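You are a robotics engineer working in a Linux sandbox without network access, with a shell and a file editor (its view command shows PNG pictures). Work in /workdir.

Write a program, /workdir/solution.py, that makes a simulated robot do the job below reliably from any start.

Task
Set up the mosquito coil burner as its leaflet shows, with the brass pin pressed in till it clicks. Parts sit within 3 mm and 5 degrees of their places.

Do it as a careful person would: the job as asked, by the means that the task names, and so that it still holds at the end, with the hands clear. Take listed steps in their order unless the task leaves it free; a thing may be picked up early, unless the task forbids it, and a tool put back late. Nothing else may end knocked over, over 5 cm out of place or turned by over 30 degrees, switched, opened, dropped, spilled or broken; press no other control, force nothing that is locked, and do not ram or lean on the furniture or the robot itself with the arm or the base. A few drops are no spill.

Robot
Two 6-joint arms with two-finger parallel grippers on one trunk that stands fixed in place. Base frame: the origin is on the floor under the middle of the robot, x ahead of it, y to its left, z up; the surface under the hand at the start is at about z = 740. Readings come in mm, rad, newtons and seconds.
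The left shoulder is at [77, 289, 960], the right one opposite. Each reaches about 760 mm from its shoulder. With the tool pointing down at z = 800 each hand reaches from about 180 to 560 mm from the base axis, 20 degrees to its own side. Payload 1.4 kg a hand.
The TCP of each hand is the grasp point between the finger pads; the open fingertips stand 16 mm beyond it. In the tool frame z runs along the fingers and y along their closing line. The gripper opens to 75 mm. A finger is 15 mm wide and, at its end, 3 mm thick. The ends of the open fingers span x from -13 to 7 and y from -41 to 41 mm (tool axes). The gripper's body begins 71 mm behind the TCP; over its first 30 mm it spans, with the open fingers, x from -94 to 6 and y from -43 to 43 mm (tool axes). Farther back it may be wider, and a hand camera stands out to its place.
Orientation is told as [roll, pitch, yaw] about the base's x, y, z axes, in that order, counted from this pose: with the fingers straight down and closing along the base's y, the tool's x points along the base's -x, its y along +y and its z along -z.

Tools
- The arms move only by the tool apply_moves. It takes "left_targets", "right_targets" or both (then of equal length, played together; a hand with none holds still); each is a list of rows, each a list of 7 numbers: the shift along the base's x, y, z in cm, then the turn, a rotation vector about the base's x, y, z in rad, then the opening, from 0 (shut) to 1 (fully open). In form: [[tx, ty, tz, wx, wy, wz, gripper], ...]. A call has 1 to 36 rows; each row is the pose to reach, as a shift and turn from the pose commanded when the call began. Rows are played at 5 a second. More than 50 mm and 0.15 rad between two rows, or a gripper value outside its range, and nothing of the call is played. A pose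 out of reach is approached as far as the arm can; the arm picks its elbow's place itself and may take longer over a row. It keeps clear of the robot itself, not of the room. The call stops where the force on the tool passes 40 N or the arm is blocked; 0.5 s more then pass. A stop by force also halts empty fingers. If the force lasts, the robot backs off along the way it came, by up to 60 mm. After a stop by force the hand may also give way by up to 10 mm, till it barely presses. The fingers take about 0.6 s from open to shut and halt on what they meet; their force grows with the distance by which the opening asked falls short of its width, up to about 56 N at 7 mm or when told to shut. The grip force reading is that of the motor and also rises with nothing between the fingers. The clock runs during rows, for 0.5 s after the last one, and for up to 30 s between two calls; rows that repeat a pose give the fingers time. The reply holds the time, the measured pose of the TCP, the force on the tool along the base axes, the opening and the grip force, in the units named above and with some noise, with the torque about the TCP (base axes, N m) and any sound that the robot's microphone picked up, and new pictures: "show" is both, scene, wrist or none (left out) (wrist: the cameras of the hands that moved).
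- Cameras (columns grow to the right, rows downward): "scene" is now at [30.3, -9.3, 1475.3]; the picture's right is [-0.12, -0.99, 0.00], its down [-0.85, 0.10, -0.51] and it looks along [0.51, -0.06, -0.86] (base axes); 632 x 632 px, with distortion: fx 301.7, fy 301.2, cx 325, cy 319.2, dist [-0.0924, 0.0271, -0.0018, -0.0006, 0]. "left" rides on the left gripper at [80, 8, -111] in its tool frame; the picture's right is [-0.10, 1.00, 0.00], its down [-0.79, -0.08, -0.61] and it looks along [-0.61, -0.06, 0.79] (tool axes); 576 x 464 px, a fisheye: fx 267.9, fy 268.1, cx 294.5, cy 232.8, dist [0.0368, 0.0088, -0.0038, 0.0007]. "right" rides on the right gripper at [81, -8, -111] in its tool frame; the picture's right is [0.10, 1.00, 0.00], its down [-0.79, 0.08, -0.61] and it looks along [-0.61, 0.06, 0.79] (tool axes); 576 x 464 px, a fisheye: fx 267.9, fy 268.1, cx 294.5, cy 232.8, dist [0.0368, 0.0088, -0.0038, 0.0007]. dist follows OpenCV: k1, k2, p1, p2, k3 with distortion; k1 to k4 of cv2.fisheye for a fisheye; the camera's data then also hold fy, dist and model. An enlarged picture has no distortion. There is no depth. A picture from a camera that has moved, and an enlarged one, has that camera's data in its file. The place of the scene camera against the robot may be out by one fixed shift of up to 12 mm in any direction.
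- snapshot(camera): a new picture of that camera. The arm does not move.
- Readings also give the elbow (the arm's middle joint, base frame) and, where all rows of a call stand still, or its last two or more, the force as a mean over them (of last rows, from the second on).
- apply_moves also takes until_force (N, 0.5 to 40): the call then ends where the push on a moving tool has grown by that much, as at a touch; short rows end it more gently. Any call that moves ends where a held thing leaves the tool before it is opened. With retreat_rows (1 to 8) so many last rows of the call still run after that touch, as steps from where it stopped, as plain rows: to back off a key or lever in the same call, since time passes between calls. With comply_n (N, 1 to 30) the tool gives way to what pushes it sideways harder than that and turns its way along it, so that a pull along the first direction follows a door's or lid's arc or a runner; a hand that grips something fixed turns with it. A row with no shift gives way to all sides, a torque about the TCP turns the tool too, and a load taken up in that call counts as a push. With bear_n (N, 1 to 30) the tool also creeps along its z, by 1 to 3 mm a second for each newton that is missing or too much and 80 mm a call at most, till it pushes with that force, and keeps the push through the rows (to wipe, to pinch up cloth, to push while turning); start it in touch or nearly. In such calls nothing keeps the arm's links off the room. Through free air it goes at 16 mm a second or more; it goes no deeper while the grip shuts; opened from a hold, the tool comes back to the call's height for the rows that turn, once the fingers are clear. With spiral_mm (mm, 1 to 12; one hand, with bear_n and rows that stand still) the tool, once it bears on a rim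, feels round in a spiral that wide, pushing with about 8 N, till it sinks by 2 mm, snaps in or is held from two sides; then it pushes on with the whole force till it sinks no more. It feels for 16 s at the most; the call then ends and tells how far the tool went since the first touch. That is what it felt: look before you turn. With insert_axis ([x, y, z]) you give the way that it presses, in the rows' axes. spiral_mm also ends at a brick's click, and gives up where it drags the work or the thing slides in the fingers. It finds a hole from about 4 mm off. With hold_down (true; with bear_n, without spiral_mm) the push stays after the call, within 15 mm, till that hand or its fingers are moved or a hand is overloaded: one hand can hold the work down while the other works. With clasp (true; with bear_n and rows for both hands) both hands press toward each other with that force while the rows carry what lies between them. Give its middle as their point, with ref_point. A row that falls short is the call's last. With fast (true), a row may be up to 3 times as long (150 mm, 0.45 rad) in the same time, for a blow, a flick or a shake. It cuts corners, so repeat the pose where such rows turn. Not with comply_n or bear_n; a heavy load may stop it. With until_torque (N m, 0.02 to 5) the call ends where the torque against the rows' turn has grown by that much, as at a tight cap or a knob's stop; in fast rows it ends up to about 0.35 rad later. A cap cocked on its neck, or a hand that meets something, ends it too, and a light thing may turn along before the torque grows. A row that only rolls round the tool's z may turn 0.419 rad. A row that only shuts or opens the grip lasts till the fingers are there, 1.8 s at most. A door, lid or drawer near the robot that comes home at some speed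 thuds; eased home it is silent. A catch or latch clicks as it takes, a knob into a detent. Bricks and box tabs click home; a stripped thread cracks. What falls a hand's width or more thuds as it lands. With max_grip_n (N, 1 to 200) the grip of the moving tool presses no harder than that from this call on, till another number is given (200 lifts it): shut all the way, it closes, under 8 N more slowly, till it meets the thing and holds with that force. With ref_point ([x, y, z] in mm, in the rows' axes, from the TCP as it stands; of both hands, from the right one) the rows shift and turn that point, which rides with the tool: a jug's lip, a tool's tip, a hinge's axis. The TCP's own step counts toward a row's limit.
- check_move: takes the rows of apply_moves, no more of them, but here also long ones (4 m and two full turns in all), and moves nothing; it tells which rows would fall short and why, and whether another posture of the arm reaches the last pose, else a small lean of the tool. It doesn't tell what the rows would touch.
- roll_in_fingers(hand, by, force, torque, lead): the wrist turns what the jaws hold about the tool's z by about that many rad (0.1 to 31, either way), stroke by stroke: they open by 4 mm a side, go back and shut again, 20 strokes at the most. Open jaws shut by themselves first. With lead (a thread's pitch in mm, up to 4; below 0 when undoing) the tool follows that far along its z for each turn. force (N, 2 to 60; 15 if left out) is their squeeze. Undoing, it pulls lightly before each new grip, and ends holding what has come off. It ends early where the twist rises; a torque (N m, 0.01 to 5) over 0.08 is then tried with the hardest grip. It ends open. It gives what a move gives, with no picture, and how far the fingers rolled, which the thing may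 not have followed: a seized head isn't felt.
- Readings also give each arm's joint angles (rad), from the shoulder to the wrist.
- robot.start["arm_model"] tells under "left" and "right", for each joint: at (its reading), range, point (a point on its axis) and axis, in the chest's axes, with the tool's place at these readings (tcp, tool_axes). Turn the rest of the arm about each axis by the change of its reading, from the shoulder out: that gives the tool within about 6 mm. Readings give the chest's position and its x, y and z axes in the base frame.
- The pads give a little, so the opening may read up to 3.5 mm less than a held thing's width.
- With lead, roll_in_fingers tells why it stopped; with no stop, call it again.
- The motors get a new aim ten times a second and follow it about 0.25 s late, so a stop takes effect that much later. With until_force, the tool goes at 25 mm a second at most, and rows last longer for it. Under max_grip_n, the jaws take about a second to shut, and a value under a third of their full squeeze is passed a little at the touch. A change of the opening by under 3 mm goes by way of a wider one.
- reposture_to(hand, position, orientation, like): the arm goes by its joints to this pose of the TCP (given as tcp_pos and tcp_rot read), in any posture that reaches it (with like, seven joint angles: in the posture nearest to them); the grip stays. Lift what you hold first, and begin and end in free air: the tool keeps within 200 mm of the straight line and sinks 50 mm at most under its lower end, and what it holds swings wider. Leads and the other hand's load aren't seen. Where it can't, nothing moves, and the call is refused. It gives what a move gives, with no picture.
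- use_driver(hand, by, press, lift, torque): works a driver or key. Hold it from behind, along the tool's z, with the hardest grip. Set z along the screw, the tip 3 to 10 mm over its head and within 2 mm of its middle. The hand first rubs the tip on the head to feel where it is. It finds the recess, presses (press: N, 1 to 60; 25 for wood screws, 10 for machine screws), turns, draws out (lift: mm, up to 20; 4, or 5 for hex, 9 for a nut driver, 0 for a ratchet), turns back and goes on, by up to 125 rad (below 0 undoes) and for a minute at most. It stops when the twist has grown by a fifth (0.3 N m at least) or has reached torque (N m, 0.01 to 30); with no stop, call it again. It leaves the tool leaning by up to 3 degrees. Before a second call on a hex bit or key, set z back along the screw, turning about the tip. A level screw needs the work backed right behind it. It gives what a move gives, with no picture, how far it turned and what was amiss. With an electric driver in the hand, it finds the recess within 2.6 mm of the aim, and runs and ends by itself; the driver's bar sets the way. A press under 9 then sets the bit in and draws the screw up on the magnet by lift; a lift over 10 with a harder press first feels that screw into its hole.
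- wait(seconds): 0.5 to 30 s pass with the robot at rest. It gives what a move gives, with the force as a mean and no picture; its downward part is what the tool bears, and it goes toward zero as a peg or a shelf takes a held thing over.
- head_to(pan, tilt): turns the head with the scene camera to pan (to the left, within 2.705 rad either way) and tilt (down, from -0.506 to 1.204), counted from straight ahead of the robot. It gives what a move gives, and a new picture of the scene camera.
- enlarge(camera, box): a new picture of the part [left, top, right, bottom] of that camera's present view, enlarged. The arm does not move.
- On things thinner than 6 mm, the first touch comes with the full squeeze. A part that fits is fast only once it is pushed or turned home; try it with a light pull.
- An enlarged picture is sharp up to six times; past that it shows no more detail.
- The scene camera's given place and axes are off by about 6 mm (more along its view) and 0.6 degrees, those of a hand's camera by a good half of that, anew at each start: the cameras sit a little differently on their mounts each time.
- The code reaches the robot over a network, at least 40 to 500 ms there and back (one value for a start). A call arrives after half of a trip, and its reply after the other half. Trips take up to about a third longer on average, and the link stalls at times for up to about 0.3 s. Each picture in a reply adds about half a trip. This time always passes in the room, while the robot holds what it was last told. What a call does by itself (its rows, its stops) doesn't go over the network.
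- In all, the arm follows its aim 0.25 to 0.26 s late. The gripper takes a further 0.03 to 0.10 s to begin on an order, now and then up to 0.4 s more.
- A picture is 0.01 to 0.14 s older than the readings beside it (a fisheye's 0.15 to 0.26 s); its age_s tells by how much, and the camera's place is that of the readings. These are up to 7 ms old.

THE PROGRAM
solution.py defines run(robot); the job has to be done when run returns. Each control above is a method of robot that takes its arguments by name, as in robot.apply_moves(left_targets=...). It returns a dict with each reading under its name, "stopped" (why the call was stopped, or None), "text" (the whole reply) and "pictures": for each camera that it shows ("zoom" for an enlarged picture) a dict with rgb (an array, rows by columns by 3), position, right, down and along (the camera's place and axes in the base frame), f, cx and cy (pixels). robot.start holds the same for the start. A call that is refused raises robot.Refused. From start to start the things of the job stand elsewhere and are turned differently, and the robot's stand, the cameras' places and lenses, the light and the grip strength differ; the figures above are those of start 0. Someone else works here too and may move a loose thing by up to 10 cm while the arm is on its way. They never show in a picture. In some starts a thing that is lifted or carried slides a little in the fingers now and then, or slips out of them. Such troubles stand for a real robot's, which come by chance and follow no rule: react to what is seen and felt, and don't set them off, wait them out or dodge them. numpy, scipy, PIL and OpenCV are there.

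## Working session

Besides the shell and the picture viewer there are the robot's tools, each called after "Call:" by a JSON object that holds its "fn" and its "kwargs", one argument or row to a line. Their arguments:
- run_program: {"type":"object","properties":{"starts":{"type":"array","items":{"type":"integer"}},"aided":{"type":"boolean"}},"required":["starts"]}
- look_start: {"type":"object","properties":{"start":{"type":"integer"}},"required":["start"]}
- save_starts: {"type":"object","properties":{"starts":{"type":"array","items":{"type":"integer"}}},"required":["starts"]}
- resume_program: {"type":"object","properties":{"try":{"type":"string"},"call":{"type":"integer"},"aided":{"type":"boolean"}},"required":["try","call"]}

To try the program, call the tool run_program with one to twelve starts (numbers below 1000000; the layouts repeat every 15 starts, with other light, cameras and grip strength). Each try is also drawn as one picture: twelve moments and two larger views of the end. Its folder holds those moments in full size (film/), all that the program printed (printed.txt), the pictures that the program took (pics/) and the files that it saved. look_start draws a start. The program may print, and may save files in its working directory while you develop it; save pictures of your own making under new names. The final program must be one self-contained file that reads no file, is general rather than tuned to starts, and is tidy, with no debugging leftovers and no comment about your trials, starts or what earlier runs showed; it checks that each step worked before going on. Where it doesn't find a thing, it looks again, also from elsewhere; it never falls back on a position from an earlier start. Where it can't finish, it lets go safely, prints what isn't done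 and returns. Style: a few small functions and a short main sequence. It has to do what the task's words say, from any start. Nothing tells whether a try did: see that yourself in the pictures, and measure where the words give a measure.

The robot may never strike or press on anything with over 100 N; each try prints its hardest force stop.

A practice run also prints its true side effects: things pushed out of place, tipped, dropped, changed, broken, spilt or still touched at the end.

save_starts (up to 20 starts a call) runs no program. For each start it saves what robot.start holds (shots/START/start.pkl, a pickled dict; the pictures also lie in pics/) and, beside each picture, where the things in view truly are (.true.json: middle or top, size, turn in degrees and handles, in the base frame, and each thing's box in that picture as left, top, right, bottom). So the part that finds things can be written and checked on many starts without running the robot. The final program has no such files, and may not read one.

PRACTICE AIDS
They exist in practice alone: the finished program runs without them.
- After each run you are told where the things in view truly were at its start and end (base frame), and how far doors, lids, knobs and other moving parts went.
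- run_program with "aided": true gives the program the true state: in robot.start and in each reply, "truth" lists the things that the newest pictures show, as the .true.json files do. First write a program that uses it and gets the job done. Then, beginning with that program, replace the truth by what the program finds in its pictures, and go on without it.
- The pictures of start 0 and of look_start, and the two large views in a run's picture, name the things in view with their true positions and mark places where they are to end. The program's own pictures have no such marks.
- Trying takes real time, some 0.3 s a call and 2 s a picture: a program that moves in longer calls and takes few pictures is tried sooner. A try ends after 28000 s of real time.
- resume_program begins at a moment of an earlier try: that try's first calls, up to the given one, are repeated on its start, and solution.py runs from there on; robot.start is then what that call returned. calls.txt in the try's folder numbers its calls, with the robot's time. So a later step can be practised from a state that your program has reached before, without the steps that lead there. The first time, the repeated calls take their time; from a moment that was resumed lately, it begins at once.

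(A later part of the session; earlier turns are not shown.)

```bash
cd /workdir; cat src/d_job.py
```

```text
# ---------------------------------------------------------------- planning

GAPE = 20
TILTS = np.radians(range(-55, 66, 5))
CIRCLE = np.arange(32) * np.pi / 16
SPINS = np.array([frame(axes=turn(UP * angle)) for angle in CIRCLE])
MIRROR = np.diag([1, -1, 1, 1])


def resting(part, axes):
    """The pose in which a part, turned so, touches the plane z = 0 with its middle above the origin."""
    r, z = (part.section - [0, part.height / 2]).T
    return frame(UP * (r * norm(axes[:2, 2]) - z * axes[2, 2]).max(), axes) @ frame(-part.middle)


def stances(part, across=Y):
    """The ways in which a part may rest on the table: the pin may also lie, tipped about `across`."""
    return [resting(part, turn(across * angle)) for angle in np.radians([0, 51.6, 90, 122.1] if part is PIN else [0])]


def tumbles(part):
    """The ways in which a part that fell may lean on something."""
    return [resting(part, turn(Y * angle)) for angle in np.radians(range(12, {PIN: 170, COIL: 75}.get(part, 40), 12))]


def grasp(part, pose, yaw, tilt):
    """The tool's pose when it holds a part, with the fingers closing level."""
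    spot = UP * part.hold
    if part is COIL:
        spot = spot + polar(1.9, (heading(polar(1, yaw, 0) @ pose[:3, :3]) + np.pi / 2) % np.pi + np.pi, 0)
    return frame(carry(pose, spot), attitude(yaw, tilt)) @ frame(-PAD)


def clearance(points, things):
    """The least distance of each set of points from some upright cylinders (x, y, radius, top)."""
    room = np.full(points.shape[:-2], 200.0)
    for x, y, radius, top in things:
        beside = np.hypot(points[..., 0] - x, points[..., 1] - y) - radius
        room = np.minimum(room, np.hypot(np.maximum(beside, 0), np.maximum(points[..., 2] - top, 0)).min(-1))
    return room


def spread(poses, points):
    """The same points carried by each of several poses."""
    return points @ np.swapaxes(poses[..., :3, :3], -1, -2) + poses[..., None, :3, 3]


def awkwardness(arm, tools, part, middle, things):
    """A cost for working on a part at each tool pose; infinite where that is out of reach or would hit something."""
    (joints, _), (miss, miss_above) = (np.split(both, 2) for both in arm.solve(np.vstack([tools, raised(tools, 45)])))
    beside = [thing for thing in things if norm(thing[:2] - middle[:2]) > thing[2] + 10]
    body, jaws = spread(tools, BODY), spread(tools, fingers(part.width + GAPE))
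    room = np.min([clearance(body, things), body[..., 2].min(-1) - TABLE, clearance(jaws, beside) + 7], 0)
    sight = np.linspace((tools @ arm.mount)[:, :3, 3], middle, 8)[1:-1].swapaxes(0, 1)
    margin = np.minimum(joints - arm.limits[:, 0], arm.limits[:, 1] - joints)
    cost = (np.maximum(30 - room, 0) / 8 + np.maximum(25 - clearance(sight, beside), 0) / 10 + miss + miss_above / 3
            + 8 * np.maximum([0.1, 0.1, 0.1, 0.1, 0.2, 0.2] - margin, 0).sum(-1) + 4 * np.maximum(1.35 - joints[:, 2], 0)
            + 0.5 * abs(joints[:, 5]) + 0.5 * abs(joints[:, 4] - np.pi / 2))
    return np.where((miss < 3) & (room > 9) & (abs(tools[:, 2, 1]) < 0.3), cost, np.inf)


def best_spin(arm, part, held, pose, things):
    """The cost and the pose of the best way round to put a held part into a pose."""
    middle, pose = carry(pose, part.middle), pose @ MIRROR if np.linalg.det(pose @ held) < 0 else pose
    facing = turn(UP * (arm.bearing(middle) + np.pi / 2 - heading((pose @ inv(held))[:3, 1])))
    poses = frame(middle, facing) @ SPINS @ frame(-middle) @ pose
    costs = awkwardness(arm, poses @ inv(held), part, middle, things)
    return costs.min(), poses[costs.argmin()]


def best_grasp(arm, part, pose, tilt, things, liked):
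    """The cost of the best grasp at one tilt, and that grasp in the part's frame.

    It is best square to the part's axis, slanting by `liked` to it, and off the coil's loose end.
    """
    start = heading(pose[:3, 2]) if lean(pose) > 8 else arm.bearing(pose[:3, 3])
    tools = np.array([grasp(part, pose, yaw, tilt) for yaw in start + CIRCLE])
    sunk = np.maximum(TABLE - spread(tools, Fingers.OUTLINE)[..., 2].min(-1), 0)
    tools[:, 2, 3] += sunk
    holds = inv(pose) @ tools
    slants, skews = np.arctan2(-holds[:, 2, 0], -holds[:, 2, 2]), abs(holds[:, 2, 1])
    costs = awkwardness(arm, tools, part, carry(pose, part.middle), things) + sunk + 15 * skews + 2 * abs(slants - liked)
    if part is COIL:
        costs += 12 * (abs(holds[:, 1, 1]) < 0.6) + 12 * (slants > 0.72)
    return costs.min(), holds[costs.argmin()]


# ---------------------------------------------------------------- the table

FAR, MIDDLING, NEAR = (60, 36, 0.145), (25, 18, 0.11), (10, 8, 0.04)
SLIPPED, HELD = (15, 12, 0.35), (4, 3, 0)
LEAFLETS = 725


class Burner(Part):
    """The dish, partly hidden by the parts that are in it."""

    def __init__(self):
        super().__init__(DISH.name, DISH.section, DISH.rings, DISH.colour)
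        self.placed = ()

    def contains(self, points):
        inside = super().contains(points)
        for part in self.placed:
            inside |= part.contains(points - UP * part.seat)
        return inside


class Table:
    """What is known of the things on the table, and the looks that keep it up to date."""

    def __init__(self, robot):
        self.robot, self.burner = robot, Burner()
        self.where, self.coil_rest, self.head_error, self.done = {}, [], 0.0, 0

    @property
    def loose(self):
        return list(STEPS[self.done:])

    def seat(self, part):
        return carry(self.where[self.burner], UP * part.seat)

    def in_dish(self, point, margin=0):
        return self.burner in self.where and norm(point[:2] - self.where[self.burner][:2, 3]) < DISH.radius + margin

    def things(self, *skip):
        """Upright cylinders round everything but the given parts."""
        tops = {part: hull(part, self.where[part])[:, 2].max() for part in self.loose}
        tops[self.burner] = TABLE + max([DISH.height] + [part.seat + part.height for part in self.burner.placed])
        return self.coil_rest + [(*carry(self.where[part], part.middle)[:2], part.size, top)
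                                 for part, top in tops.items() if part not in skip]

    def note(self, part, pose):
        """Keep a part's pose. A round part's spin means nothing, so it is chosen to stay steady from look to look."""
        axes = swing(UP, pose[:3, 2]) @ turn(UP * heading(pose[:3, 2]) * (lean(pose) > 30))
        self.where[part] = pose if part is COIL else frame(pose[:3, 3], axes)
        return self.where[part]

    def survey(self):
        """Find the dish and the loose parts with the head camera, from other angles too if need be."""
        missing = [self.burner] + self.loose
        for pan, tilt, least in ((0, 1.0, 0.66), (0.35, 0.9, 0.6), (-0.35, 0.9, 0.55)):
            lens = self.robot.head_to(pan=pan, tilt=tilt)["pictures"]["scene"]
            corners = [(x, y, TABLE) for x, y in product((200, 800), (-470, 490))]
            overview = enlarged(self.robot, "scene", lens, camera_pose(lens), corners)
            missing = [part for part in missing if not self.spot(part, lens, overview, least)]
            if not missing:
                return
        raise Trouble("cannot see the " + ", ".join(part.name for part in missing))

    def spot(self, part, lens, overview, least):
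        """Look closely at each patch of the part's colour, and note the one that has its shape."""
        best, camera = (least, None), raised(overview.camera, self.head_error)
        places = [place + UP * self.head_error for place in patches(overview, part)]
        places += [carry(self.where[part], part.middle)] if part in self.where else []
        spins = [*SPINS[::2], *SPINS[::2] @ MIRROR] if part is COIL else SPINS[:1]
        for (ways, play), place in product(((stances(part), 0.02), (tumbles(part), 0.15)), places):
            view = enlarged(self.robot, "scene", lens, camera, hull(part, frame(place - part.middle), 40))
            for way in ways:
                turns = product(SPINS[::2 if lean(way) > 1 else 32], spins)
                guesses = [frame(place - carry(way, part.middle)) @ outer @ way @ inner for outer, inner in turns]
                pose, score = view.find(part, guesses, (35, 45 * (part is not PIN), 0), (20, 20, 20, play, play, 0.3))
                best = max(best, (score - play / 4 - 0.15 * (pose[0, 3] > LEAFLETS), pose), key=lambda fit: fit[0])
            if best[0] > 0.79:
                break
        if best[1] is not None:
            self.ground(part, best[1], camera[:3, 3])
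        return best[1] is not None

    def ground(self, part, pose, eye):
        """Note a pose that the head camera saw. Its distance is unsure, so the table's height decides where it can."""
        middle, axes = carry(pose, part.middle), pose[:3, :3]
        for stance in stances(part):
            if abs(lean(pose) - lean(stance)) < 5:
                axes = swing(axes[:, 2], polar(stance[0, 2], heading(axes[:, 2]), stance[2, 2])) @ axes
        height = TABLE + carry(resting(part, axes), part.middle)[2]
        if part is self.burner:
            self.head_error += height - middle[2]
            middle[2] = height
        elif part in (PIN, COVER) or middle[2] < height + 10:
            middle += (middle - eye) * (height + 20 * self.in_dish(middle) - middle[2]) / (middle - eye)[2]
        elif part is COIL and not self.coil_rest:
            self.coil_rest = [(*carry(pose, X * x)[:2], radius, TABLE + top)
                              for x, radius, top in ((0, 10, 43), (0, 45, 18), (70, 50, 18))]
        self.note(part, frame(middle, axes) @ frame(-part.middle))

    def measure(self, arm, part, guess, *doubts):
        """A part's pose as the hand's camera sees it, and its score. A poor fit is tried again with the next doubt."""
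        best, top, screens = guess, 0.0, [(Fingers(arm.gap), arm.pose)]
        if part is not self.burner:
            screens.append((DISH if part in self.burner.placed else self.burner, self.where[self.burner]))
        elif arm.load:
            screens.append((arm.load, arm.pose @ arm.held))
        for doubt in doubts:
            pose, score = arm.view(hull(part, guess, max(0.7 * doubt[0], 6)), screens).find(part, [guess], doubt)
            if score > top + 0.03 and (part is not self.burner or lean(pose) < 10):
                best, top = pose, score
            if top > 0.66:
                break
        return best, top

    def look(self, arm, part, doubt):
        """Measure a part on the table."""
        pose, score = self.measure(arm, part, self.where[part], doubt, MIDDLING)
        if score < (0.58 if doubt is FAR else 0.5):
            raise Trouble(f"the {part.name} is not where it was")
        return self.note(part, arm.correct(pose, self.where[part], part))

    def look_at_load(self, arm):
        """Measure how the part lies in the fingers."""
        part, guess = arm.load, arm.pose @ arm.held
        pose, score = self.measure(arm, part, guess, HELD, SLIPPED)
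        if score < 0.5:
            raise Trouble(f"the {part.name} has shifted in the fingers")
        axes = pose[:3, :3] if part is COIL else swing(guess[:3, 2], pose[:3, 2]) @ guess[:3, :3]
        arm.held = inv(arm.pose) @ frame(pose[:3, 3], axes)

    def offset(self, arm):
        """How far the held part stands from its seat."""
        return (arm.pose @ arm.held)[:3, 3] - self.seat(arm.load)

    def engaged(self, arm):
        off = self.offset(arm)
        return norm(off[:2]) < 3.5 and off[2] < arm.load.entry - 2 and lean(arm.pose @ arm.held) < 10

    def sight(self, arm, doubt=NEAR):
        """Measure the held part and the dish anew."""
        self.look_at_load(arm)
        self.look(arm, self.burner, doubt)
        return self.offset(arm)

    def check(self, arm, part):
        """See that a part that was let go sits on its seat."""
        self.look(arm, self.burner, NEAR)
        pose, score = self.measure(arm, part, frame(self.seat(part), self.where[part][:3, :3]), NEAR)
        off = pose[:3, 3] - self.seat(part)
        if score < 0.4 or norm(off[:2]) > 4.5 or off[2] > 4.5 or lean(pose) > 4.5:
            raise Trouble(f"the {part.name} is not on its seat")


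# ---------------------------------------------------------------- the job

class Job:
    def __init__(self, robot):
        self.table, self.arms = Table(robot), [Arm(robot, "left"), Arm(robot, "right")]
        self.misses = Counter()

    def plan(self, part, pose, arms):
        """The best of these arms and its grasp for a part, and whether that grasp also serves to fit it."""
        things, seat, options = self.table.things(part), frame(self.table.seat(part)), []
        for arm, tilt in product(arms, TILTS[TILTS > -0.01 - np.radians(lean(pose))]):
            misses = self.misses[arm] // 2
            cost, hold = best_grasp(arm, part, pose, tilt, things, 0.2 + 0.2 * misses)
            if np.isfinite(cost):
                fitting = min(best_spin(arm, part, inv(hold), seat, things)[0], 8)
                options.append((cost + fitting + 2 * misses, arm, hold, fitting < 7))
        if not options:
            raise Trouble(f"no way to reach the {part.name}")
        return min(options, key=lambda option: option[0])[1:]

    def travel(self, arm, goal, apart_from=None):
        """Go to a pose at the lowest height that passes safely over everything."""
        points = np.vstack([BODY, fingers(arm.gap), hull(arm.load, arm.held) if arm.load else PAD])
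        things = [(x, y, radius + 20, top) for x, y, radius, top in self.table.things(arm.load, apart_from)]
        for height in np.arange(min(arm.pose[2, 3], goal[2, 3]), TABLE + 260, 12):
            ends = np.array([raised(pose, max(height - pose[2, 3], 0)) for pose in (arm.pose, goal)])
            swept = spread(arm.forward(np.linspace(*arm.solve(ends)[0], 20))[0], points)
            if min(clearance(swept, things).min(), swept[..., 2].min() - TABLE) > (22 if arm.load else 45):
                break
        for last, pose in zip((arm.pose, *ends), (*ends, goal)):
            if norm(pose - last) > 0.1:
                arm.glide(pose, 20 if arm.load else 30)

    def approach(self, part):
        """Bring the best hand over a part, and choose the grasp by what its camera shows."""
        table = self.table
        arm, hold, fits = self.plan(part, table.where[part], self.arms)
        arm.opening = part.width + GAPE
        self.misses[arm] += 1
        self.travel(arm, raised(table.where[part] @ hold, 65))
        pose = table.look(arm, part, FAR)
        arm, hold, fits = self.plan(part, pose, [arm])
        arm.opening = min(part.width + GAPE + 18 * abs(hold[2, 1]), FULL_GAP)
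        self.travel(arm, raised(pose @ hold, 45), apart_from=part)
        table.look(arm, part, MIDDLING)
        return arm, hold, fits

    def pick(self, arm, part, hold):
        """Steer the open fingers round a part and close them."""
        table = self.table
        for height in (30, 12):
            arm.settle(raised(table.where[part] @ hold, height))
            table.look(arm, part, NEAR)
        for tolerance in (1.6, 1.9, 2.5, 8):
            arm.settle(table.where[part] @ hold, pace=3)
            if abs(table.look(arm, part, NEAR) @ hold - arm.pose)[:3, 3].max() < tolerance:
                break
        else:
            raise Trouble(f"cannot get the fingers round the {part.name}")
        arm.grip(0, part.squeeze)
        if not -6 < arm.gap - part.width < 6 + 25 * abs(hold[2, 1]):
            raise Trouble(f"the fingers missed the {part.name}")
        arm.load, arm.held = part, inv(arm.pose) @ table.where[part]
        table.burner.placed = STEPS[:table.done]
        self.misses.clear()

    def lift(self, arm):
        arm.settle(raised(arm.pose, 18), pace=2)
        self.table.look_at_load(arm)

    def aim(self, arm, spin, height):
        """The tool pose that holds the load upright, `height` above its seat."""
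        axes = swing((spin @ arm.held)[:3, 2], UP) @ (spin @ arm.held)[:3, :3]
        return frame(self.table.seat(arm.load) + UP * height, axes) @ inv(arm.held)

    def hover(self, arm, part):
        """Bring the held part over the dish, well clear of it; returns a tool pose that holds it the best way round."""
        table = self.table
        cost, pose = best_spin(arm, part, arm.held, frame(table.seat(part)), table.things(part))
        if not np.isfinite(cost):
            raise Trouble(f"the {part.name} cannot be fitted in this grip")
        spin = pose @ inv(arm.held)
        safe = max([part.entry + 30] + [p.seat + p.height + 24 - part.seat for p in table.burner.placed])
        self.travel(arm, self.aim(arm, spin, safe))
        table.sight(arm, FAR)
        arm.settle(self.aim(arm, spin, safe - 10))
        table.sight(arm)
        return spin

    def lower(self, arm, spin):
        """Feel the held part in bit by bit; tells whether it went in. A touch drives the soft hand outward."""
        table, inward = self.table, frame(polar(-0.7, arm.bearing(arm.pose[:3, 3]), 0))
        for depth in (1, 3.5, 6):
            arm.settle(inward @ self.aim(arm, spin, arm.load.entry - depth), pace=0.8, free=False)
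        table.sight(arm)
        if table.engaged(arm):
            arm.settle(self.aim(arm, spin, -1), pace=1.2, free=False)
            table.sight(arm)
        return table.engaged(arm)

    def insert(self, arm, part):
        """Line the held part up with the dish and lower it to its seat."""
        for _ in range(5):
            spin = self.hover(arm, part)
            for tolerance in (1.0, 1.2, 1.4, 1.6, 2):
                arm.settle(self.aim(arm, spin, part.entry + 6))
                if norm(self.table.sight(arm)[:2]) < tolerance:
                    break
            if self.lower(arm, spin):
                return
            self.lift(arm)
        raise Trouble(f"the {part.name} does not go in")

    def press(self, arm):
        """Press the held pin, harder step by step, till it is heard to click and seen to be home."""
        rest = arm.command
        for force in (14, 20, 27):
            with suppress(Trouble):
                arm.push(rest, force)
            arm.push(rest, 0)
            clicked = any(sound in hand.heard for sound, hand in product(("click", "snap"), self.arms))
            if self.table.sight(arm)[2] < 2.5 and clicked:
                return
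        if not clicked:
            self.lift(arm)
        raise Trouble("the pin does not click home")

    def release(self, arm):
        self.table.burner.placed = STEPS[:self.table.done + self.table.engaged(arm)]
        part, arm.load = arm.load, None
        self.table.note(part, arm.pose @ arm.held)
        arm.grip(max(part.width + GAPE, arm.gap + 12))
        arm.settle(raised(arm.pose, 22), pace=3)

    def free_pose(self, arm, part):
        """A pose on a free spot of the table in which the held part can be left, and taken again to be fitted."""
        things, across = self.table.things(part), polar(1, heading(inv(arm.held)[:3, 1]), 0)
        ways = [(lean(way) / 12, way) for way in stances(part, across) + stances(part, -across)[1:]]
        ways.append((12, resting(part, (arm.pose @ arm.held)[:3, :3])))
        spots = np.array([(x, y, TABLE) for x, y in product(range(300, 541, 40), range(-220, 341, 40))])
        room = clearance(spots[:, None], things) - part.size
        merit = np.minimum(room, 110) - norm(spots - (380, 100 * arm.side, TABLE), axis=1) / 4 + 1000 * (room > 25)
        options = []
        for (rank, spot), (drawback, way) in product(enumerate(spots[np.argsort(-merit)[:20]]), ways):
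            cost, pose = best_spin(arm, part, arm.held, frame(spot) @ way, things)
            options += [(cost + drawback + rank / 12, pose)] * bool(np.isfinite(cost))
        if not options:
            raise Trouble(f"no room to set the {part.name} down")
        poses = [pose for _, pose in sorted(options, key=lambda option: option[0])[:8]]
        return next((pose for pose in poses if self.plan(part, pose, self.arms)[2]), poses[0])

    def set_down(self, arm):
        """Lower the held part onto a free spot till the table takes it."""
        tool = self.free_pose(arm, arm.load) @ inv(arm.held)
        self.travel(arm, raised(tool, 40))
        arm.settle(raised(tool, 25))
        for height in range(14, -35, -6):
            arm.settle(raised(tool, height), pace=2, free=False)
            if arm.pose[2, 3] - tool[2, 3] > height + 5:
                break
        arm.settle(raised(arm.pose, -1), free=False)

    def clear(self):
        """Put down whatever is held, and take both hands out of the way."""
        for arm in self.arms:
            if arm.load and arm.gap > arm.load.width / 3:
                if not self.table.engaged(arm):
                    self.set_down(arm)
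                self.release(arm)
            elif arm.opening == 0:
                arm.load = None
                arm.grip(arm.gap + 16)
            home = frame((200, 480 * arm.side, 960), attitude(0.7 * arm.side, 0))
            if not self.table.where:
                arm.calibrate()
                arm.glide(home, 30)
            elif norm((home - arm.pose)[:3, 3]) > 40:
                self.travel(arm, home)

    def fit(self, part):
        """One go at a step, from the first look to the check."""
        self.table.survey()
        arm, hold, fits = self.approach(part)
        self.pick(arm, part, hold)
        if part is PIN and self.table.in_dish(self.table.where[part][:3, 3], -45):
            self.table.sight(arm, FAR)
        if part is not PIN or not self.table.engaged(arm):
            self.lift(arm)
            if not fits:
                raise Trouble(f"the {part.name} needs a new grip")
            self.insert(arm, part)
        if part is PIN:
            self.press(arm)
        self.release(arm)
        self.table.check(arm, part)
        self.table.done += 1


def run(robot):
    job, setbacks = Job(robot), 0
    while setbacks < 16:
        try:
            job.clear()
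            if not job.table.loose or setbacks >= 12:
                break
            job.fit(job.table.loose[0])
        except (Trouble, robot.Refused) as trouble:
            print(trouble)
            setbacks += 1
    left = ", ".join(part.name for part in job.table.loose)
    print(f"Not done, still to be fitted: {left}." if left else "Done: the burner is set up.")
```

```bash
cd /workdir; cat src/a_shapes.py src/b_vision.py; cat build.py x_dbg.py x_inj.py x_srv.py ed.py
```

```text
"""Set up the mosquito coil burner: ash pan, brass pin, coil and cover go onto the dish in turn.

The head camera tells roughly where the parts lie. The hand's camera then fits each part's
outline, and the hand is steered by what it sees. Lengths are in mm, poses are 4 x 4 matrices.
"""
from collections import Counter
from contextlib import suppress
from itertools import product

import cv2
import numpy as np
from scipy.spatial.transform import Rotation

TABLE = 740.0
X, Y, UP = np.eye(3)
FINGERS_DOWN = np.diag([-1.0, 1.0, -1.0])
FULL_GAP = 75.0
inv, norm = np.linalg.inv, np.linalg.norm


class Trouble(Exception):
    """A step did not go as it should."""


# ---------------------------------------------------------------- geometry

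def frame(place=(0, 0, 0), axes=np.eye(3)):
    pose = np.eye(4)
    pose[:3, :3], pose[:3, 3] = axes, place
    return pose


def turn(vector):
    return cv2.Rodrigues(np.asarray(vector, float))[0]


def turn_of(axes):
    return Rotation.from_matrix(axes).as_rotvec()


def swing(start, end):
    """The least turn that takes one direction into another."""
    axis = np.cross(start, end)
    return turn(axis / (norm(axis) + 1e-12) * np.arctan2(norm(axis), start @ end))


def carry(pose, points):
    return np.asarray(points) @ pose[:3, :3].T + pose[:3, 3]


def raised(pose, height):
    return frame(UP * height) @ pose


def lean(pose):
    """Degrees between a pose's z axis and the vertical."""
    return np.degrees(np.arccos(np.clip(pose[2, 2], -1, 1)))


def heading(direction):
    return np.arctan2(direction[1], direction[0])


def polar(radius, angle, height):
    return np.stack(np.broadcast_arrays(radius * np.cos(angle), radius * np.sin(angle), height), -1)


def along(line, spacing=1.5):
    """Evenly spaced points on a polyline, and the line's direction at each."""
    line = np.asarray(line, float)
    run = np.r_[0, np.cumsum(norm(np.diff(line, axis=0), axis=1))]
    count = max(1, round(run[-1] / spacing))
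    marks = (np.arange(count) + 0.5) * run[-1] / count
    here, ahead = (np.stack([np.interp(marks + d, run, c) for c in line.T], 1) for d in (0, 0.01))
    return here, (ahead - here) * 100


def sampled(lines, spacing):
    return (np.vstack(column) for column in zip(*(along(line, spacing) for line in lines)))


# ---------------------------------------------------------------- shapes

class Part:
    """A round part, given by the (radius, height) corners of its section.

    `rings` are the corners that show as circles, `seat` is the height of its foot in the finished
    burner, `entry` how far above that it begins to engage, `hold` the height at which it is gripped,
    `width` its width there and `colour` the strength and the angle of its tint against the table.
    """

    def __init__(self, name, section, rings, colour, seat=0, entry=0, hold=0, width=0, squeeze=0):
        self.name, self.section, self.rings, self.colour = name, np.array(section, float), rings, colour
        self.seat, self.entry, self.hold, self.width, self.squeeze = seat, entry, hold, width, squeeze
        self.radius, self.height = self.section.max(0)
        self.middle = UP * self.height / 2
        self.size = np.hypot(self.radius, self.height / 2)
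        solid = np.zeros((900, 700), np.uint8)
        cv2.fillPoly(solid, [np.round(self.section * 10 + [0, 10]).astype(np.int32)], 1)
        self.solid = cv2.erode(solid, np.ones((3, 3), np.uint8)) > 0

    def contains(self, points):
        row = np.clip(points[..., 2] * 10 + 10.5, 0, 899).astype(int)
        return self.solid[row, np.minimum(np.hypot(points[..., 0], points[..., 1]) * 10 + 0.5, 699).astype(int)]

    def lines(self, eye):
        """Its circles, and the contours of its flanks as seen from `eye`."""
        (r, z), (dr, dz) = self.section.T, np.diff(self.section, axis=0).T
        grazing = np.arccos(np.clip((r[:-1] + (eye[2] - z[:-1]) * dr / (dz + 1e-9)) / norm(eye[:2]), -1, 1))
        lines = [polar(r[i], np.linspace(0, 2 * np.pi, 121), z[i]) for i in self.rings]
        for i, side in product(np.flatnonzero(dz >= 0), (-1, 1)):
            if 0 < grazing[i] < np.pi and dz[i] > 2:
                lines.append(polar(r[i:i + 2], heading(eye) + side * grazing[i], z[i:i + 2]))
            if i and i not in self.rings and dz[i - 1] >= 0 and r[i] * (grazing[i] - grazing[i - 1]) > 1:
                lines.append(polar(r[i], heading(eye) + side * np.linspace(grazing[i - 1], grazing[i], 40), z[i]))
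        return lines


class Coil(Part):
    """A flat spiral band whose outer end lies along x. Lying on its back, it has a mirrored pose."""

    def lines(self, eye):
        """Its edges, which tell nothing when it is seen edge on."""
        outer, inner = np.linspace(-5.2 * np.pi, 0, 240), np.linspace(0, -4.3 * np.pi, 200)
        rim, groove = 28.8 + outer * 7.5 / (2 * np.pi), 24.3 + inner * 7.5 / (2 * np.pi)
        face = np.vstack([polar(rim, outer, self.height), polar(groove, inner, self.height)])
        return [face, polar(rim[-92:], outer[-92:], 0)] if eye[2] > 0.18 * norm(eye) else [face[:2]]

    def contains(self, points):
        rim = 28.6 - np.mod(-np.arctan2(points[..., 1], points[..., 0]), 2 * np.pi) * 7.5 / (2 * np.pi)
        return (np.hypot(points[..., 0], points[..., 1]) < rim) & (abs(points[..., 2] - 2.5) < 2.4)


class Fingers:
    """Both fingers at a given gap, in the tool's frame."""
    OUTLINE = np.array([(-38.7, 1.5, -21.6), (-17.3, 0.1, 2), (-4.6, 0, 15.9), (5.8, 0, 16), (6.5, 2.7, 16.1),
                        (6.5, 7.6, -11), (6.6, 13.5, -25.5)])
    middle, size = np.zeros(3), 60.0

    def __init__(self, gap):
        self.gap = gap

    def lines(self, eye):
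        return [(self.OUTLINE + Y * self.gap / 2) * [1, side, 1] for side in (-1, 1)]

    def contains(self, points):
        x, y, z = points[..., 0], abs(points[..., 1]) - self.gap / 2, points[..., 2]
        return ((z < 17) & (z > -70) & (x < 7.5) & (x > 0.91 * z - 20.5) & (y > -0.5)
                & (y < np.maximum(6.5 - 0.18 * z, 4 - 0.42 * z)))


DISH = Part("dish", [(0, 0), (57.7, 0), (60.3, 4.7), (62.4, 11.8), (63.5, 19.9), (62.8, 29), (61.8, 30), (56.7, 30),
                     (56.2, 22.2), (49.6, 22.2), (49.6, 12.2), (10.8, 12.2), (10.8, 33), (4.35, 33), (4.35, 18), (0, 18)],
            [5, 6, 7, 9, 11, 12, 13], (0.48, 194))
PAN = Part("ash pan", [(11.5, 0), (46.5, 0), (47, 12), (44.6, 12), (44.6, 3), (15.9, 3), (15.9, 20), (12.5, 20),
                       (11.5, 19)],
           [1, 2, 3, 5, 6, 7], (0.3, 320), seat=12, entry=21, hold=13.5, width=31.8, squeeze=25)
PIN = Part("pin", [(0, 0), (3, 0), (3.8, 0.8), (3.8, 12.3), (12.9, 12.3), (12.9, 23.2), (11.9, 23.95), (3.8, 23.95),
                   (6.55, 32), (1.5, 32), (1.5, 38.7), (0.46, 43), (0, 43)],
           [2, 4, 5, 6, 7, 8], (1.1, 302), seat=21.5, entry=11.5, hold=21.5, width=25.8, squeeze=40)
COIL = Coil("coil", [(2.75, 0), (28.8, 0), (28.8, 5), (2.75, 5)],
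            [], (0.5, 254), seat=52.6, entry=12, hold=2.5, width=50.5, squeeze=20)
COVER = Part("cover", [(52, 0), (55, 0), (55.3, 16), (54.9, 30), (50.4, 42), (39.3, 52), (22.9, 58), (10.2, 59),
                       (11.6, 76.8), (8.1, 80), (0, 80), (0, 0)],
             [1, 7], (1.05, 330), seat=22.2, entry=7.8, hold=70, width=22.5, squeeze=30)
STEPS = (PAN, PIN, COIL, COVER)


# ---------------------------------------------------------------- seeing

def camera_pose(picture):
    axes = np.column_stack([picture[key] for key in ("right", "down", "along")])
    return frame(picture["position"], turn(turn_of(axes)))


class View:
    """An enlarged picture, the pose of its camera, and the (shape, pose) pairs that may hide things in it."""

    def __init__(self, picture, camera, screens=()):
        self.camera, self.eye, self.screens = camera, camera[:3, 3], list(screens)
        self.focal, self.centre = picture["f"], np.array([picture["cx"], picture["cy"]])
        self.image = cv2.GaussianBlur(picture["rgb"].astype(np.float32), (0, 0), 0.9)

    def project(self, points):
        local = carry(inv(self.camera), points)
        return local[..., :2] / local[..., 2:] * self.focal + self.centre

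    def ray(self, pixel):
        return self.camera[:3, :3] @ np.r_[(pixel - self.centre) / self.focal, 1]

    def outline(self, shape, pose, spacing):
        """The visible edge points of a shape, with their directions, in its own frame."""
        points, directions = sampled(shape.lines(carry(inv(pose), self.eye)), spacing)
        pixels = self.project(carry(pose, points))
        seen = ((pixels > 4) & (pixels < len(self.image) - 5)).all(1)
        for screen, place in self.screens + [(shape, pose)] * isinstance(shape, Part):
            start = carry(inv(place) @ pose, points[seen])
            sight = carry(inv(place), self.eye) - start
            steps = np.cumsum(np.linspace(0.4, 3.4, 140))[:, None, None]
            seen[seen] = ~screen.contains(start + steps * sight / norm(sight, axis=1)[:, None]).any(0)
        return points[seen], directions[seen]

    def trace(self, pose, points, directions):
        """Pixels of edge points and the edges' normals there."""
        pixels = self.project(carry(pose, points))
        tangents = self.project(carry(pose, points + 0.01 * directions)) - pixels
        return pixels, tangents[:, ::-1] * [1, -1] / (norm(tangents, axis=1)[:, None] + 1e-12)

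    def nearest_edges(self, pixels, normals, spread):
        """How far along each normal the likeliest edge lies, and its weight."""
        offsets = np.arange(-3 * spread - 2, 3 * spread + 2.1, 0.5)
        grid = pixels[:, None] + normals[:, None] * offsets[:, None]
        strips = [(grid + side * normals[:, None, ::-1] * [1, -1]).astype(np.float32) for side in (-2, 0, 2)]
        shade = sum(cv2.remap(self.image, s, None, cv2.INTER_CUBIC, borderMode=cv2.BORDER_REPLICATE) for s in strips) / 3
        slope = norm(shade[:, 2:] - shade[:, :-2], axis=2) / (shade.mean((1, 2))[:, None] + 30)
        before, here, after = slope[:, :-2], slope[:, 1:-1], slope[:, 2:]
        place = offsets[2:-2] + 0.25 * (before - after) / np.minimum(before - 2 * here + after, -1e-9)
        weight = ((here >= before) & (here > after)) * here ** 2 / (here ** 2 + 0.05 ** 2)
        weight = weight * np.exp(-0.5 * (place / spread) ** 2)
        return place[np.arange(len(place)), weight.argmax(1)] * (weight.max(1) > 0), weight.max(1)

    def slope_maps(self, step, margin):
        """Edge strength at every `step`-th pixel, for each of twelve directions."""
        small = cv2.GaussianBlur(np.log(self.image + 25), (0, 0), 0.8 * step)[::step, ::step]
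        gx, gy = cv2.Sobel(small, -1, 1, 0) / 8, cv2.Sobel(small, -1, 0, 1) / 8
        slopes = np.array([norm(gx * np.cos(a) + gy * np.sin(a), axis=2) for a in np.arange(12) * np.pi / 12])
        slopes = np.maximum(slopes - np.roll(slopes, 6, 0), 0).astype(np.float32)
        return np.pad(slopes / (slopes + 0.04), ((0, 0), (margin, margin), (margin, margin)))

    def variants(self, shape, pose, depth, tip):
        """A pose brought up to `depth` mm nearer and farther, and tipped by up to `tip` rad."""
        middle = carry(pose, shape.middle)
        sight = middle - self.eye
        across = np.cross(sight, pose[:3, 2]) / norm(np.cross(sight, pose[:3, 2]))
        depths, tips, rolls = (np.arange(-int(limit / step), int(limit / step) + 1) * step
                               for limit, step in ((depth / norm(sight), 0.02), (tip, 0.035), (tip, 0.06)))
        return [frame(middle + d * sight, turn(t * across + r * sight / norm(sight))) @ frame(-middle) @ pose
                for d, t, r in product(depths, tips, rolls)]

    def search(self, shape, guesses, doubt):
        """Slide variants of each guess across the picture; the likeliest (pose, edges, guess) triples."""
        reach, depth, tip = doubt
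        scale = self.focal / norm(carry(guesses[0], shape.middle) - self.eye)
        step = max(2, round(scale * shape.size / 55))
        span = int(min(reach * scale, 300) / step) + 1
        maps, width, found = self.slope_maps(step, span), 2 * span + 1, []
        for guess in guesses:
            edges = self.outline(shape, guess, shape.size / 12)
            for pose in self.variants(shape, guess, depth, tip):
                pixels, normals = self.trace(pose, *edges)
                cells = np.round(np.clip(pixels, 0, len(self.image) - step) / step).astype(int)
                votes = np.zeros((width, width), np.float32)
                for (u, v), kind in zip(cells, np.round(heading(normals.T) * 12 / np.pi).astype(int) % 12):
                    votes += maps[kind, v:v + width, u:u + width]
                shift = (np.array(np.unravel_index(votes.argmax(), votes.shape))[::-1] - span) * step
                middle = carry(pose, shape.middle)
                slide = swing(middle - self.eye, self.ray(self.project(middle) + shift))
                found.append((votes.max() / (len(pixels) + 10), frame(self.eye, slide) @ frame(-self.eye) @ pose,
                              edges, guess))
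        return [item[1:] for item in sorted(found, key=lambda item: -item[0])[:8]]

    def refine(self, shape, pose, edges, spreads, slack):
        """Pull a pose onto the edges in the picture; `slack` says how freely it shifts (mm) and turns (rad).

        Returns the pose and the share of its edges that the picture bears out.
        """
        if len(edges[0]) < 15:
            return pose, 0.0
        start, stiffness = pose, np.diag(50 / np.square(slack))
        for spread in spreads:
            pixels, normals = self.trace(pose, *edges)
            miss, weight = self.nearest_edges(pixels, normals, spread)
            world, middle = carry(pose, edges[0]), carry(pose, shape.middle)
            pull = np.stack([((self.project(world + 0.01 * axis) - pixels) * normals).sum(1) * 100
                             for axis in (X, Y, UP)], 1)
            rows = np.hstack([pull, np.cross(world - middle, pull)])
            drift = np.r_[middle - carry(start, shape.middle), turn_of(pose[:3, :3] @ start[:3, :3].T)]
            trusted = rows.T * weight * 3000 / len(weight)
            step = np.linalg.solve(trusted @ rows + stiffness, trusted @ miss - stiffness @ drift)
            pose = frame(middle + step[:3], turn(step[3:])) @ frame(-middle) @ pose
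        return pose, weight.mean()

    def find(self, shape, guesses, doubt, slack=(20, 20, 20, 0.1, 0.1, 0.2)):
        """The best pose of a shape near the guesses, and its score.

        `doubt` is how far off they may be: across the view (mm), along it (mm) and in tilt (rad).
        """
        reach, depth, tip = doubt
        found = self.search(shape, guesses, doubt)
        if reach > 20:
            pose, _, guess = found[0]
            sight, before = carry(pose, shape.middle) - self.eye, carry(guess, shape.middle) - self.eye
            centred = frame(sight * norm(before) / norm(sight) - before) @ guess
            found += self.search(shape, [centred], (15, depth, tip))
        fits = [self.refine(shape, pose, edges, (5, 4, 3, 3, 2, 2, 1.5), slack) for pose, edges, _ in found]
        pose, score = max(fits, key=lambda fit: fit[1])
        for spreads in ((3, 2.5, 2, 2), (1.5,) * 5):
            pose, score = self.refine(shape, pose, self.outline(shape, pose, shape.size / 40), spreads, slack)
        return pose, score


def enlarged(robot, name, lens, camera, points, screens=()):
    """A view through the camera `name` that just takes in the given points."""
    local = carry(inv(camera), points)
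    flat = local[:, :2] / np.maximum(local[:, 2:], 20)
    low, high = np.clip(flat.min(0), -1.2, 1), np.clip(flat.max(0), -1, 1.2)
    half = max((high - low).max() / 2, 50 / lens["f"], 50 / max(local[:, 2].mean(), 100))
    corners = (low + high) / 2 + half * np.array([(-1, -1), (-1, 1), (1, -1), (1, 1)])
    if lens.get("model") == "fisheye":
        corners *= (np.arctan(norm(corners, axis=1)) / norm(corners, axis=1))[:, None]
    u, v = (corners * lens["f"] + [lens["cx"], lens["cy"]]).T
    limit = np.array(lens["rgb"].shape[1::-1])
    first = np.clip([u[:2].max(), v[::2].max()], 0, limit - 60)
    last = np.clip([u[2:].min(), v[1::2].min()], first + 60, limit)
    picture = robot.enlarge(camera=name, box=[int(edge) for edge in (*first, *last)])["pictures"]["zoom"]
    return View(picture, camera, screens)


def hull(part, pose, margin=0):
    """Points on the circles that bound a part."""
    angles = np.arange(12) * np.pi / 6
    return carry(pose, np.vstack([polar(part.radius + margin, angles, z) for z in (-margin / 2, part.height + margin / 2)]))


def patches(view, part, count=4):
    """Where round patches of a part's colour and size lie on the table, the likeliest first."""
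    grid = np.stack(np.meshgrid(np.arange(170, 800, 2.0), np.arange(-520, 520, 2.0), [TABLE + 22]), -1)[:, :, 0]
    top = cv2.remap(view.image, view.project(grid).astype(np.float32), None, cv2.INTER_LINEAR)
    red, green, blue = cv2.split(np.log(top / np.median(top, (0, 1)) + 0.25))
    strength, angle = cv2.cartToPolar(red - green, blue - green, angleInDegrees=True)
    own = 1 / (1 + np.hypot(np.log(strength / part.colour[0] + 0.001) / 0.55, (angle - part.colour[1]) / 21) ** 4)
    slope, direction = cv2.cartToPolar(cv2.Sobel(red, -1, 1, 0), cv2.Sobel(red, -1, 0, 1))
    distance, bearing = cv2.cartToPolar(*np.meshgrid(*[np.arange(-104, 105, 2.0)] * 2))
    disc, rim = distance < 0.85 * part.radius, abs(distance - part.radius) < 5
    ring = abs(distance - 1.25 * part.radius - 12) < 7
    merit = cv2.filter2D(own, -1, disc / disc.sum() - ring / ring.sum())
    for wave in (np.cos, np.sin):
        merit += cv2.filter2D(wave(2 * direction) * slope / (slope + 0.3), -1, wave(2 * bearing) * rim / rim.sum())
    found = []
    while len(found) < count and merit.max() > 0.4:
        best = np.unravel_index(merit.argmax(), merit.shape)
        found.append(grid[best])
        merit[norm(grid - grid[best], axis=2) < part.radius + 20] = 0
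    return found
import glob,sys
s=''.join(open(f).read() for f in sorted(glob.glob('/workdir/src/*.py')))
for extra in sys.argv[1:]: s+='\n\n'+open(extra).read()
open('/workdir/solution.py','w').write(s); compile(s,'s','exec'); print(len(s.splitlines()),'lines')
# ---- development instrumentation
import builtins as _b
_LOG=open('log.txt','w')
def print(*a,**k):
    _b.print(*a,file=_LOG,flush=True)
    if a and (isinstance(a[0],Exception) or str(a[0]).startswith(('Not done','Done'))): _b.print(*a)
import time as _time
from PIL import Image as _Image
np.set_printoptions(precision=2,suppress=True,linewidth=190)
_KEEP=True;_S={'n':0,'calls':0}
def _overlay(v,shape,pose,text):
    im=np.clip(v.image,0,255).astype(np.uint8); im=(255*(im/255.)**.75).astype(np.uint8)
    P,D=v.outline(shape,pose,shape.size/25)
    if len(P):
        uv,n=v.trace(pose,P,D); d,w=v.nearest_edges(uv,n,1.5)
        for u,g in zip(uv,w>.3): cv2.circle(im,tuple((u*16).round().astype(int)),14,(255,0,255) if g else (255,255,0),-1,cv2.LINE_AA,4)
    im=cv2.resize(im,(576,576))
    cv2.putText(im,text,(4,20),0,.7,(0,0,0),4);cv2.putText(im,text,(4,20),0,.7,(255,255,255),2)
    return im
_find=View.find
def _f(self,shape,guesses,doubt,*a,**k):
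    t=_time.time();pose,score=_find(self,shape,guesses,doubt,*a,**k); n=_S['n']=_S['n']+1
    name=getattr(shape,'name','fingers'); _S['last']=pose,score
    print(f'      #{n} {name} {score:.2f} at {pose[:3,3].round(1)} lean {lean(pose):.1f} moved {(pose-guesses[0])[:3,3].round(1)} {_time.time()-t:.1f}s')
    _Image.fromarray(_overlay(self,shape,pose,f'{n} {name} {score:.2f}')).save(f'v{n:03d}.jpg',quality=88)
    if _KEEP:
        import pickle; pickle.dump(dict(name=name,rgb=np.clip(self.image,0,255).round().astype(np.uint8),f=self.focal,c=self.centre,camera=self.camera,pose=pose,guess=guesses[0],doubt=doubt,score=score,screens=[(getattr(s,'name',None) or s.gap,p) for s,p in self.screens],placed=[p.name for p in getattr(shape,'placed',[])]),open(f'v{n:03d}.pkl','wb'))
    return pose,score
View.find=_f
def _wrap(cls,name,after=None):
    f=getattr(cls,name)
    def g(self,*a,**k):
        if after is None: print(f'{name}',[x.name for x in a if hasattr(x,'name')])
        r=f(self,*a,**k)
        if after: after(self,r,*a,**k)
        return r
    setattr(cls,name,g)
for _n in ('survey','hover','pick','lift','insert','release','check','press','clear','set_down'):
    for _c in (Job,Table):
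        if hasattr(_c,_n): _wrap(_c,_n)
def _rep(A): r=A.reading; return f"F {np.array(r[A.name+'_wrist_force'])} gap {A.gap} t {r['time']}"+(' HEARD '+str(r['heard']) if 'heard' in r else '')
_wrap(Arm,'settle',lambda A,r,goal,*a,**k:print(f"    settle {goal[:3,3].round(1)} miss {(A.pose-goal)[:3,3].round(1)} {_rep(A)}"))
_wrap(Arm,'glide',lambda A,r,goal,*a,**k:print(f"    glide {goal[:3,3].round(1)} miss {(A.pose-goal)[:3,3].round(1)} {_rep(A)}"))
_wrap(Arm,'grip',lambda A,r,*a,**k:print(f"    grip {a} force {A.reading[A.name+'_grasp_force']} {_rep(A)}"))
_wrap(Arm,'push',lambda A,r,rest,f:print(f'    push {f} {_rep(A)}'))
_wrap(Table,'sight',lambda J,r,A,*a:print(f"  OFF {r} lean {lean(A.pose@A.held):.1f} held {carry(A.held,UP*A.load.hold)} bend {np.degrees(turn_of(A.bend[:3,:3])).round(1)} {A.shift.round()}"))
_wrap(Job,'plan',lambda J,r,p,pose,arms:print(f"  plan {r[0].name} fits {r[2]} at {pose[:3,3].round()} lean {lean(pose):.0f} tilt {np.degrees(np.arctan2(-r[1][2,0],-r[1][2,2])):.0f} q {r[0].solve(pose@r[1])[0]}"))
_chk=Table.check
def _chk2(self,arm,part):
    try: _chk(self,arm,part)
    finally: p,s=_S['last']; print('  CHECK',p[:3,3]-self.seat(part),round(lean(p),1),round(s,2))
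Table.check=_chk2
_run=run
class _Proxy:
    def __init__(s,robot): s._r=robot; s.start=robot.start; s.Refused=robot.Refused
    def __getattr__(s,k):
        f=getattr(s._r,k)
        def g(*a,**kw):
            _S['calls']+=1
            r=f(*a,**kw)
            if r.get('heard') or r.get('stopped'): print('  !! call',_S['calls'],k,'heard',r.get('heard'),'stopped',r.get('stopped'))
            return r
        return g
import pickle as _pk
_fit=Job.fit
def _fit2(self,part):
    T=self.table
    _pk.dump(dict(start=_S['start'],calls=_S['calls'],arms=[{k:getattr(a,k) for k in ('mount','bend','command','opening','shift','heard')} for a in self.arms],
      placed=[p.name for p in T.burner.placed],done=T.done,where={p.name:v for p,v in T.where.items()},rest=T.coil_rest,he=T.head_error),open(f"state{_S['calls']}.pkl",'wb'))
    print('FIT',part.name,'after call',_S['calls'])
    return _fit(self,part)
Job.fit=_fit2
_init=Job.__init__
def _init2(self,robot):
    now=robot.start; st=None
    if now['time']>0.05:
        st=_pk.load(open('/workdir/tmp/resume.pkl','rb')); robot.start=st['start']; _S['calls']=st['calls']
    _S['start']=dict(robot.start)
    _init(self,robot)
    if st:
        by={p.name:p for p in STEPS}; T=self.table; by['dish']=T.burner
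        for a,d in zip(self.arms,st['arms']):
            a.reading=now; a.command=a.joints; a.__dict__.update(d); a.opening*=75 if 0<a.opening<=1 else 1
        T.burner.placed=tuple(by[n] for n in st['placed']); T.done=st.get('done',len(st['placed'])); T.where={by[n]:v for n,v in st['where'].items()}; T.coil_rest=st['rest']; T.head_error=st['he']
Job.__init__=_init2
def run(robot):
    import traceback,sys
    try: _run(_Proxy(robot))
    except Exception: traceback.print_exc(file=sys.stdout,limit=-3); traceback.print_exc(file=_LOG); _LOG.flush()
# ---- development: injected drops
import json as _json
_CFG=_json.load(open('/workdir/tmp/inject.json'))
_hover=Job.hover
def _hover2(self,arm,part):
    todo=_CFG.get('drop',{})
    if part.name in todo:
        lo,hi=todo.pop(part.name)
        rng=np.random.default_rng(int(abs(_S['start']['left_tcp_pos'][0])*10)+len(todo)+_CFG.get('seed',0))
        f=max(0,rng.uniform(lo,hi)); table=self.table
        print('INJECT drop',part.name,round(f,2)); _b.print('INJECT drop',part.name,round(f,2))
        if f>0:
            cost, pose = best_spin(arm, part, arm.held, frame(table.seat(part)), table.things(part))
            safe = max([part.entry + 30] + [p.seat + p.height + 24 - part.seat for p in table.burner.placed])
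            goal=self.aim(arm,pose@inv(arm.held),safe)
            q0,q1=arm.joints,arm.solve(goal)[0]; mid=arm.forward(q0+(q1-q0)*f)[0]
            mid[2,3]=max(goal[2,3],arm.pose[2,3])
            self.travel(arm,mid)
        print('INJECT at',(arm.pose@arm.held)[:3,3])
        arm.grip(part.width+14); arm.glide(raised(arm.pose,45),20); arm.grip(0)
        raise Trouble('injected drop')
    return _hover(self,arm,part)
Job.hover=_hover2
_aim=Job.aim
def _aim2(self,arm,spin,height):
    pose=_aim(self,arm,spin,height)
    off=_CFG.get('offset',{}).get(arm.load.name)
    if off and height<arm.load.entry+7: pose=frame(off)@pose
    return pose
Job.aim=_aim2
_release=Job.release
def _release2(self,arm):
    _CFG.get('offset',{}).pop(arm.load.name,None); return _release(self,arm)
Job.release=_release2

_check=Table.check
def _check2(self,arm,part):
    try: _check(self,arm,part)
    finally:
        if part is COVER and _CFG.get('headcheck'):
            J=_S['job']
            arm.glide(frame(arm.pose[:3,3],attitude(arm.bearing(arm.pose[:3,3]),0.45)),20)
            try: self.look(arm,self.burner,MIDDLING); _check(self,arm,part)
            except Trouble as e: print('second',e)
            J.clear(); self.survey(); raise SystemError('stop here')
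Table.check=_check2
_i3=Job.__init__
def _init3(self,robot): _i3(self,robot); _S['job']=self
Job.__init__=_init3
# ---- development: survey only
def _fit5(self,part):
    self.table.survey()
    _b.print(*[f'{p.name} {carry(v,p.middle).round()} {lean(v):.0f};' for p,v in self.table.where.items()],'fits',_S['n']); raise SystemExit
Job.fit=_fit5
_run5=run
def run(robot):
    try: _run5(robot)
    except SystemExit: pass
def edit(p,*pairs):
    s=open(p).read()
    for a,b in pairs:
        if isinstance(a,tuple):
            i=s.index(a[0]); j=s.index(a[1],i) if a[1] else len(s); s=s[:i]+b+s[j:]
        else:
            assert a in s,a
            s=s.replace(a,b)
    open(p,'w').write(s)
```

```bash
cd /workdir; cp -r src tmp/src_052; cat start0/pics/000_left.json; cat dev.py; cat t28.py; ls runs | tail -12; ls runs/052_start63 | head -20; ls shots
```

```text
{"position": [239.7, 103.2, 1072.2], "right": [0.0988, 0.9951, 0.0074], "down": [0.784, -0.0825, 0.6153], "along": [0.6129, -0.055, -0.7883], "f": 267.9, "cx": 294.5, "cy": 232.8, "fy": 268.1, "dist": [0.0368, 0.0088, -0.0038, 0.0007], "model": "fisheye", "age_s": 0.236}import glob,os
import numpy as np, cv2
def source(): return ''.join(open(f).read() for f in sorted(glob.glob('/workdir/src/*.py')))
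exec(compile(source(),'core','exec'))
def overlay(v,items,k=1,size=None,text=''):
    im=np.clip(v.image,0,255).astype(np.uint8); im=(255*(im/255.)**.75).astype(np.uint8)
    if k!=1: im=cv2.resize(im,None,fx=k,fy=k,interpolation=cv2.INTER_CUBIC)
    for shape,pose in items:
        P,D=v.outline(shape,pose,shape.size/25)
        if len(P)==0: continue
        uv,n=v.trace(pose,P,D); d,w=v.nearest_edges(uv,n,1.5)
        for u,g in zip(uv,w>.3): cv2.circle(im,tuple((((u+.5)*k-.5)*16).round().astype(int)),14,(255,0,255) if g else (255,255,0),-1,cv2.LINE_AA,4)
    if size: im=cv2.resize(im,(size,size),interpolation=cv2.INTER_AREA)
    cv2.putText(im,text,(4,16),0,.5,(0,0,0),3);cv2.putText(im,text,(4,16),0,.5,(255,255,255),1)
    return im
def sheet(ims,cols,fn):
    from PIL import Image
    ims=list(ims)
    while len(ims)%cols: ims.append(ims[0]*0)
    Image.fromarray(np.vstack([np.hstack(ims[i:i+cols]) for i in range(0,len(ims),cols)])).save(fn)
NAMES={'burner dish':DISH,'ash pan':PAN,'coil pin':PIN,'mosquito coil':COIL,'burner cover':COVER}
def tool(r,h): return frame(r[h+'_tcp_pos'],Rotation.from_euler('xyz',r[h+'_tcp_rot']).as_matrix()@FINGERS_DOWN)
import pickle
SHAPES={p.name:p for p in (DISH,)+STEPS}
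def load(fn):
    d=pickle.load(open(fn,'rb'))
    v=View.__new__(View); v.camera=d['camera']; v.eye=v.camera[:3,3]; v.focal=d['f']; v.centre=d['c']; v.image=d['rgb'].astype(np.float32)
    v.screens=[(SHAPES[s] if isinstance(s,str) else Fingers(s),p) for s,p in d['screens']]
    shape=SHAPES.get(d['name'])
    if d['name']=='dish': shape=Burner(); shape.placed=[SHAPES[n] for n in d['placed']]
    return v,shape,d
np.set_printoptions(precision=2,suppress=True,linewidth=170)
def job_from(fn):
    st=pickle.load(open(fn,'rb'))
    class R: start=st['start']
    J=Job(R); T=J.table; by={p.name:p for p in STEPS}; by['dish']=T.burner
    for a,d in zip(J.arms,st['arms']): a.__dict__.update(d)
    T.burner.placed=tuple(by[n] for n in st['placed']); T.done=st['done']; T.where={by[n]:v for n,v in st['where'].items()}; T.coil_rest=st['rest']
    return J
import json
def job_layout(s):
    N={'burner dish':'dish','ash pan':PAN,'coil pin':PIN,'mosquito coil':COIL,'burner cover':COVER}
    class R: start=pickle.load(open(f'shots/{s}/start.pkl','rb'))
    J=Job(R); T=J.table; tr={}
    for f in glob.glob(f'shots/{s}/pics/*.true.json'):
        d=json.load(open(f)); d=d if isinstance(d,list) else d.get('things',d)
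        for t in d: tr[t['name']]=t
    for n,p in N.items():
        p=T.burner if p=='dish' else p; t=tr[n]
        T.where[p]=frame(t['centre'][:2]+[775.5 if p is COIL else 740],turn(UP*np.radians(t['yaw']-90)) if p is COIL else np.eye(3))
    pose=T.where[COIL]; T.coil_rest=[(*carry(pose, X * x)[:2], radius, TABLE + top) for x, radius, top in ((0, 10, 43), (0, 45, 18), (70, 50, 18))]
    return J
from dev import *
import random
random.seed(1)
fs=[]
for r in ('034','045','038','033','032'):
    for lg in glob.glob(f'runs/{r}_*/log.txt'):
        for l in open(lg):
            w=l.split()
            if len(w)>2 and w[0][0]=='#' and w[1]=='pin' and float(w[2])>.7: fs.append(os.path.dirname(lg)+f'/v{int(w[0][1:]):03d}.pkl')
rows=[]
for f in fs:
    v,s,d=load(f); head=norm(v.eye-d['pose'][:3,3])>450; res=[]
    if not head: continue
    for rings in ([2,4,5,7,8],[2,4,5,6,7,8]):
        PIN.rings=rings
        p,sc=v.find(s,[d['pose']],(10,0,0),(20,20,20,.02,.02,.3)); res.append(sc)
    rows.append(res+[lean(d['pose'])])
R=np.array(rows);print(len(R)); print(np.percentile(R,[0,5,20,50,95],axis=0)); print(np.percentile(R[:,1]-R[:,0],[0,5,50,95,100])); print(R[R[:,1]<.76])
051_start59
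051_start62
052_start60
052_start61
052_start63
052_start64
052_start65
052_start66
052_start67
052_start68
052_start69
052_start70
calls.txt
film
film.png
log.txt
pics
printed.txt
solution.py
state114.pkl
state140.pkl
state154.pkl
state168.pkl
state190.pkl
state208.pkl
state228.pkl
state250.pkl
state270.pkl
state290.pkl
state312.pkl
state332.pkl
state4.pkl
0
1
10
11
12
13
14
2
200
201
202
203
204
205
206
207
208
209
210
211
212
213
214
215
216
217
218
219
220
221
222
223
224
225
226
227
228
229
230
231
232
233
234
235
236
237
238
239
240
241
242
243
244
245
246
247
248
249
250
251
252
253
254
255
256
257
258
259
260
261
262
263
264
265
266
267
268
269
270
271
272
273
274
275
276
277
278
3
4
45
5
6
7
8
9
```

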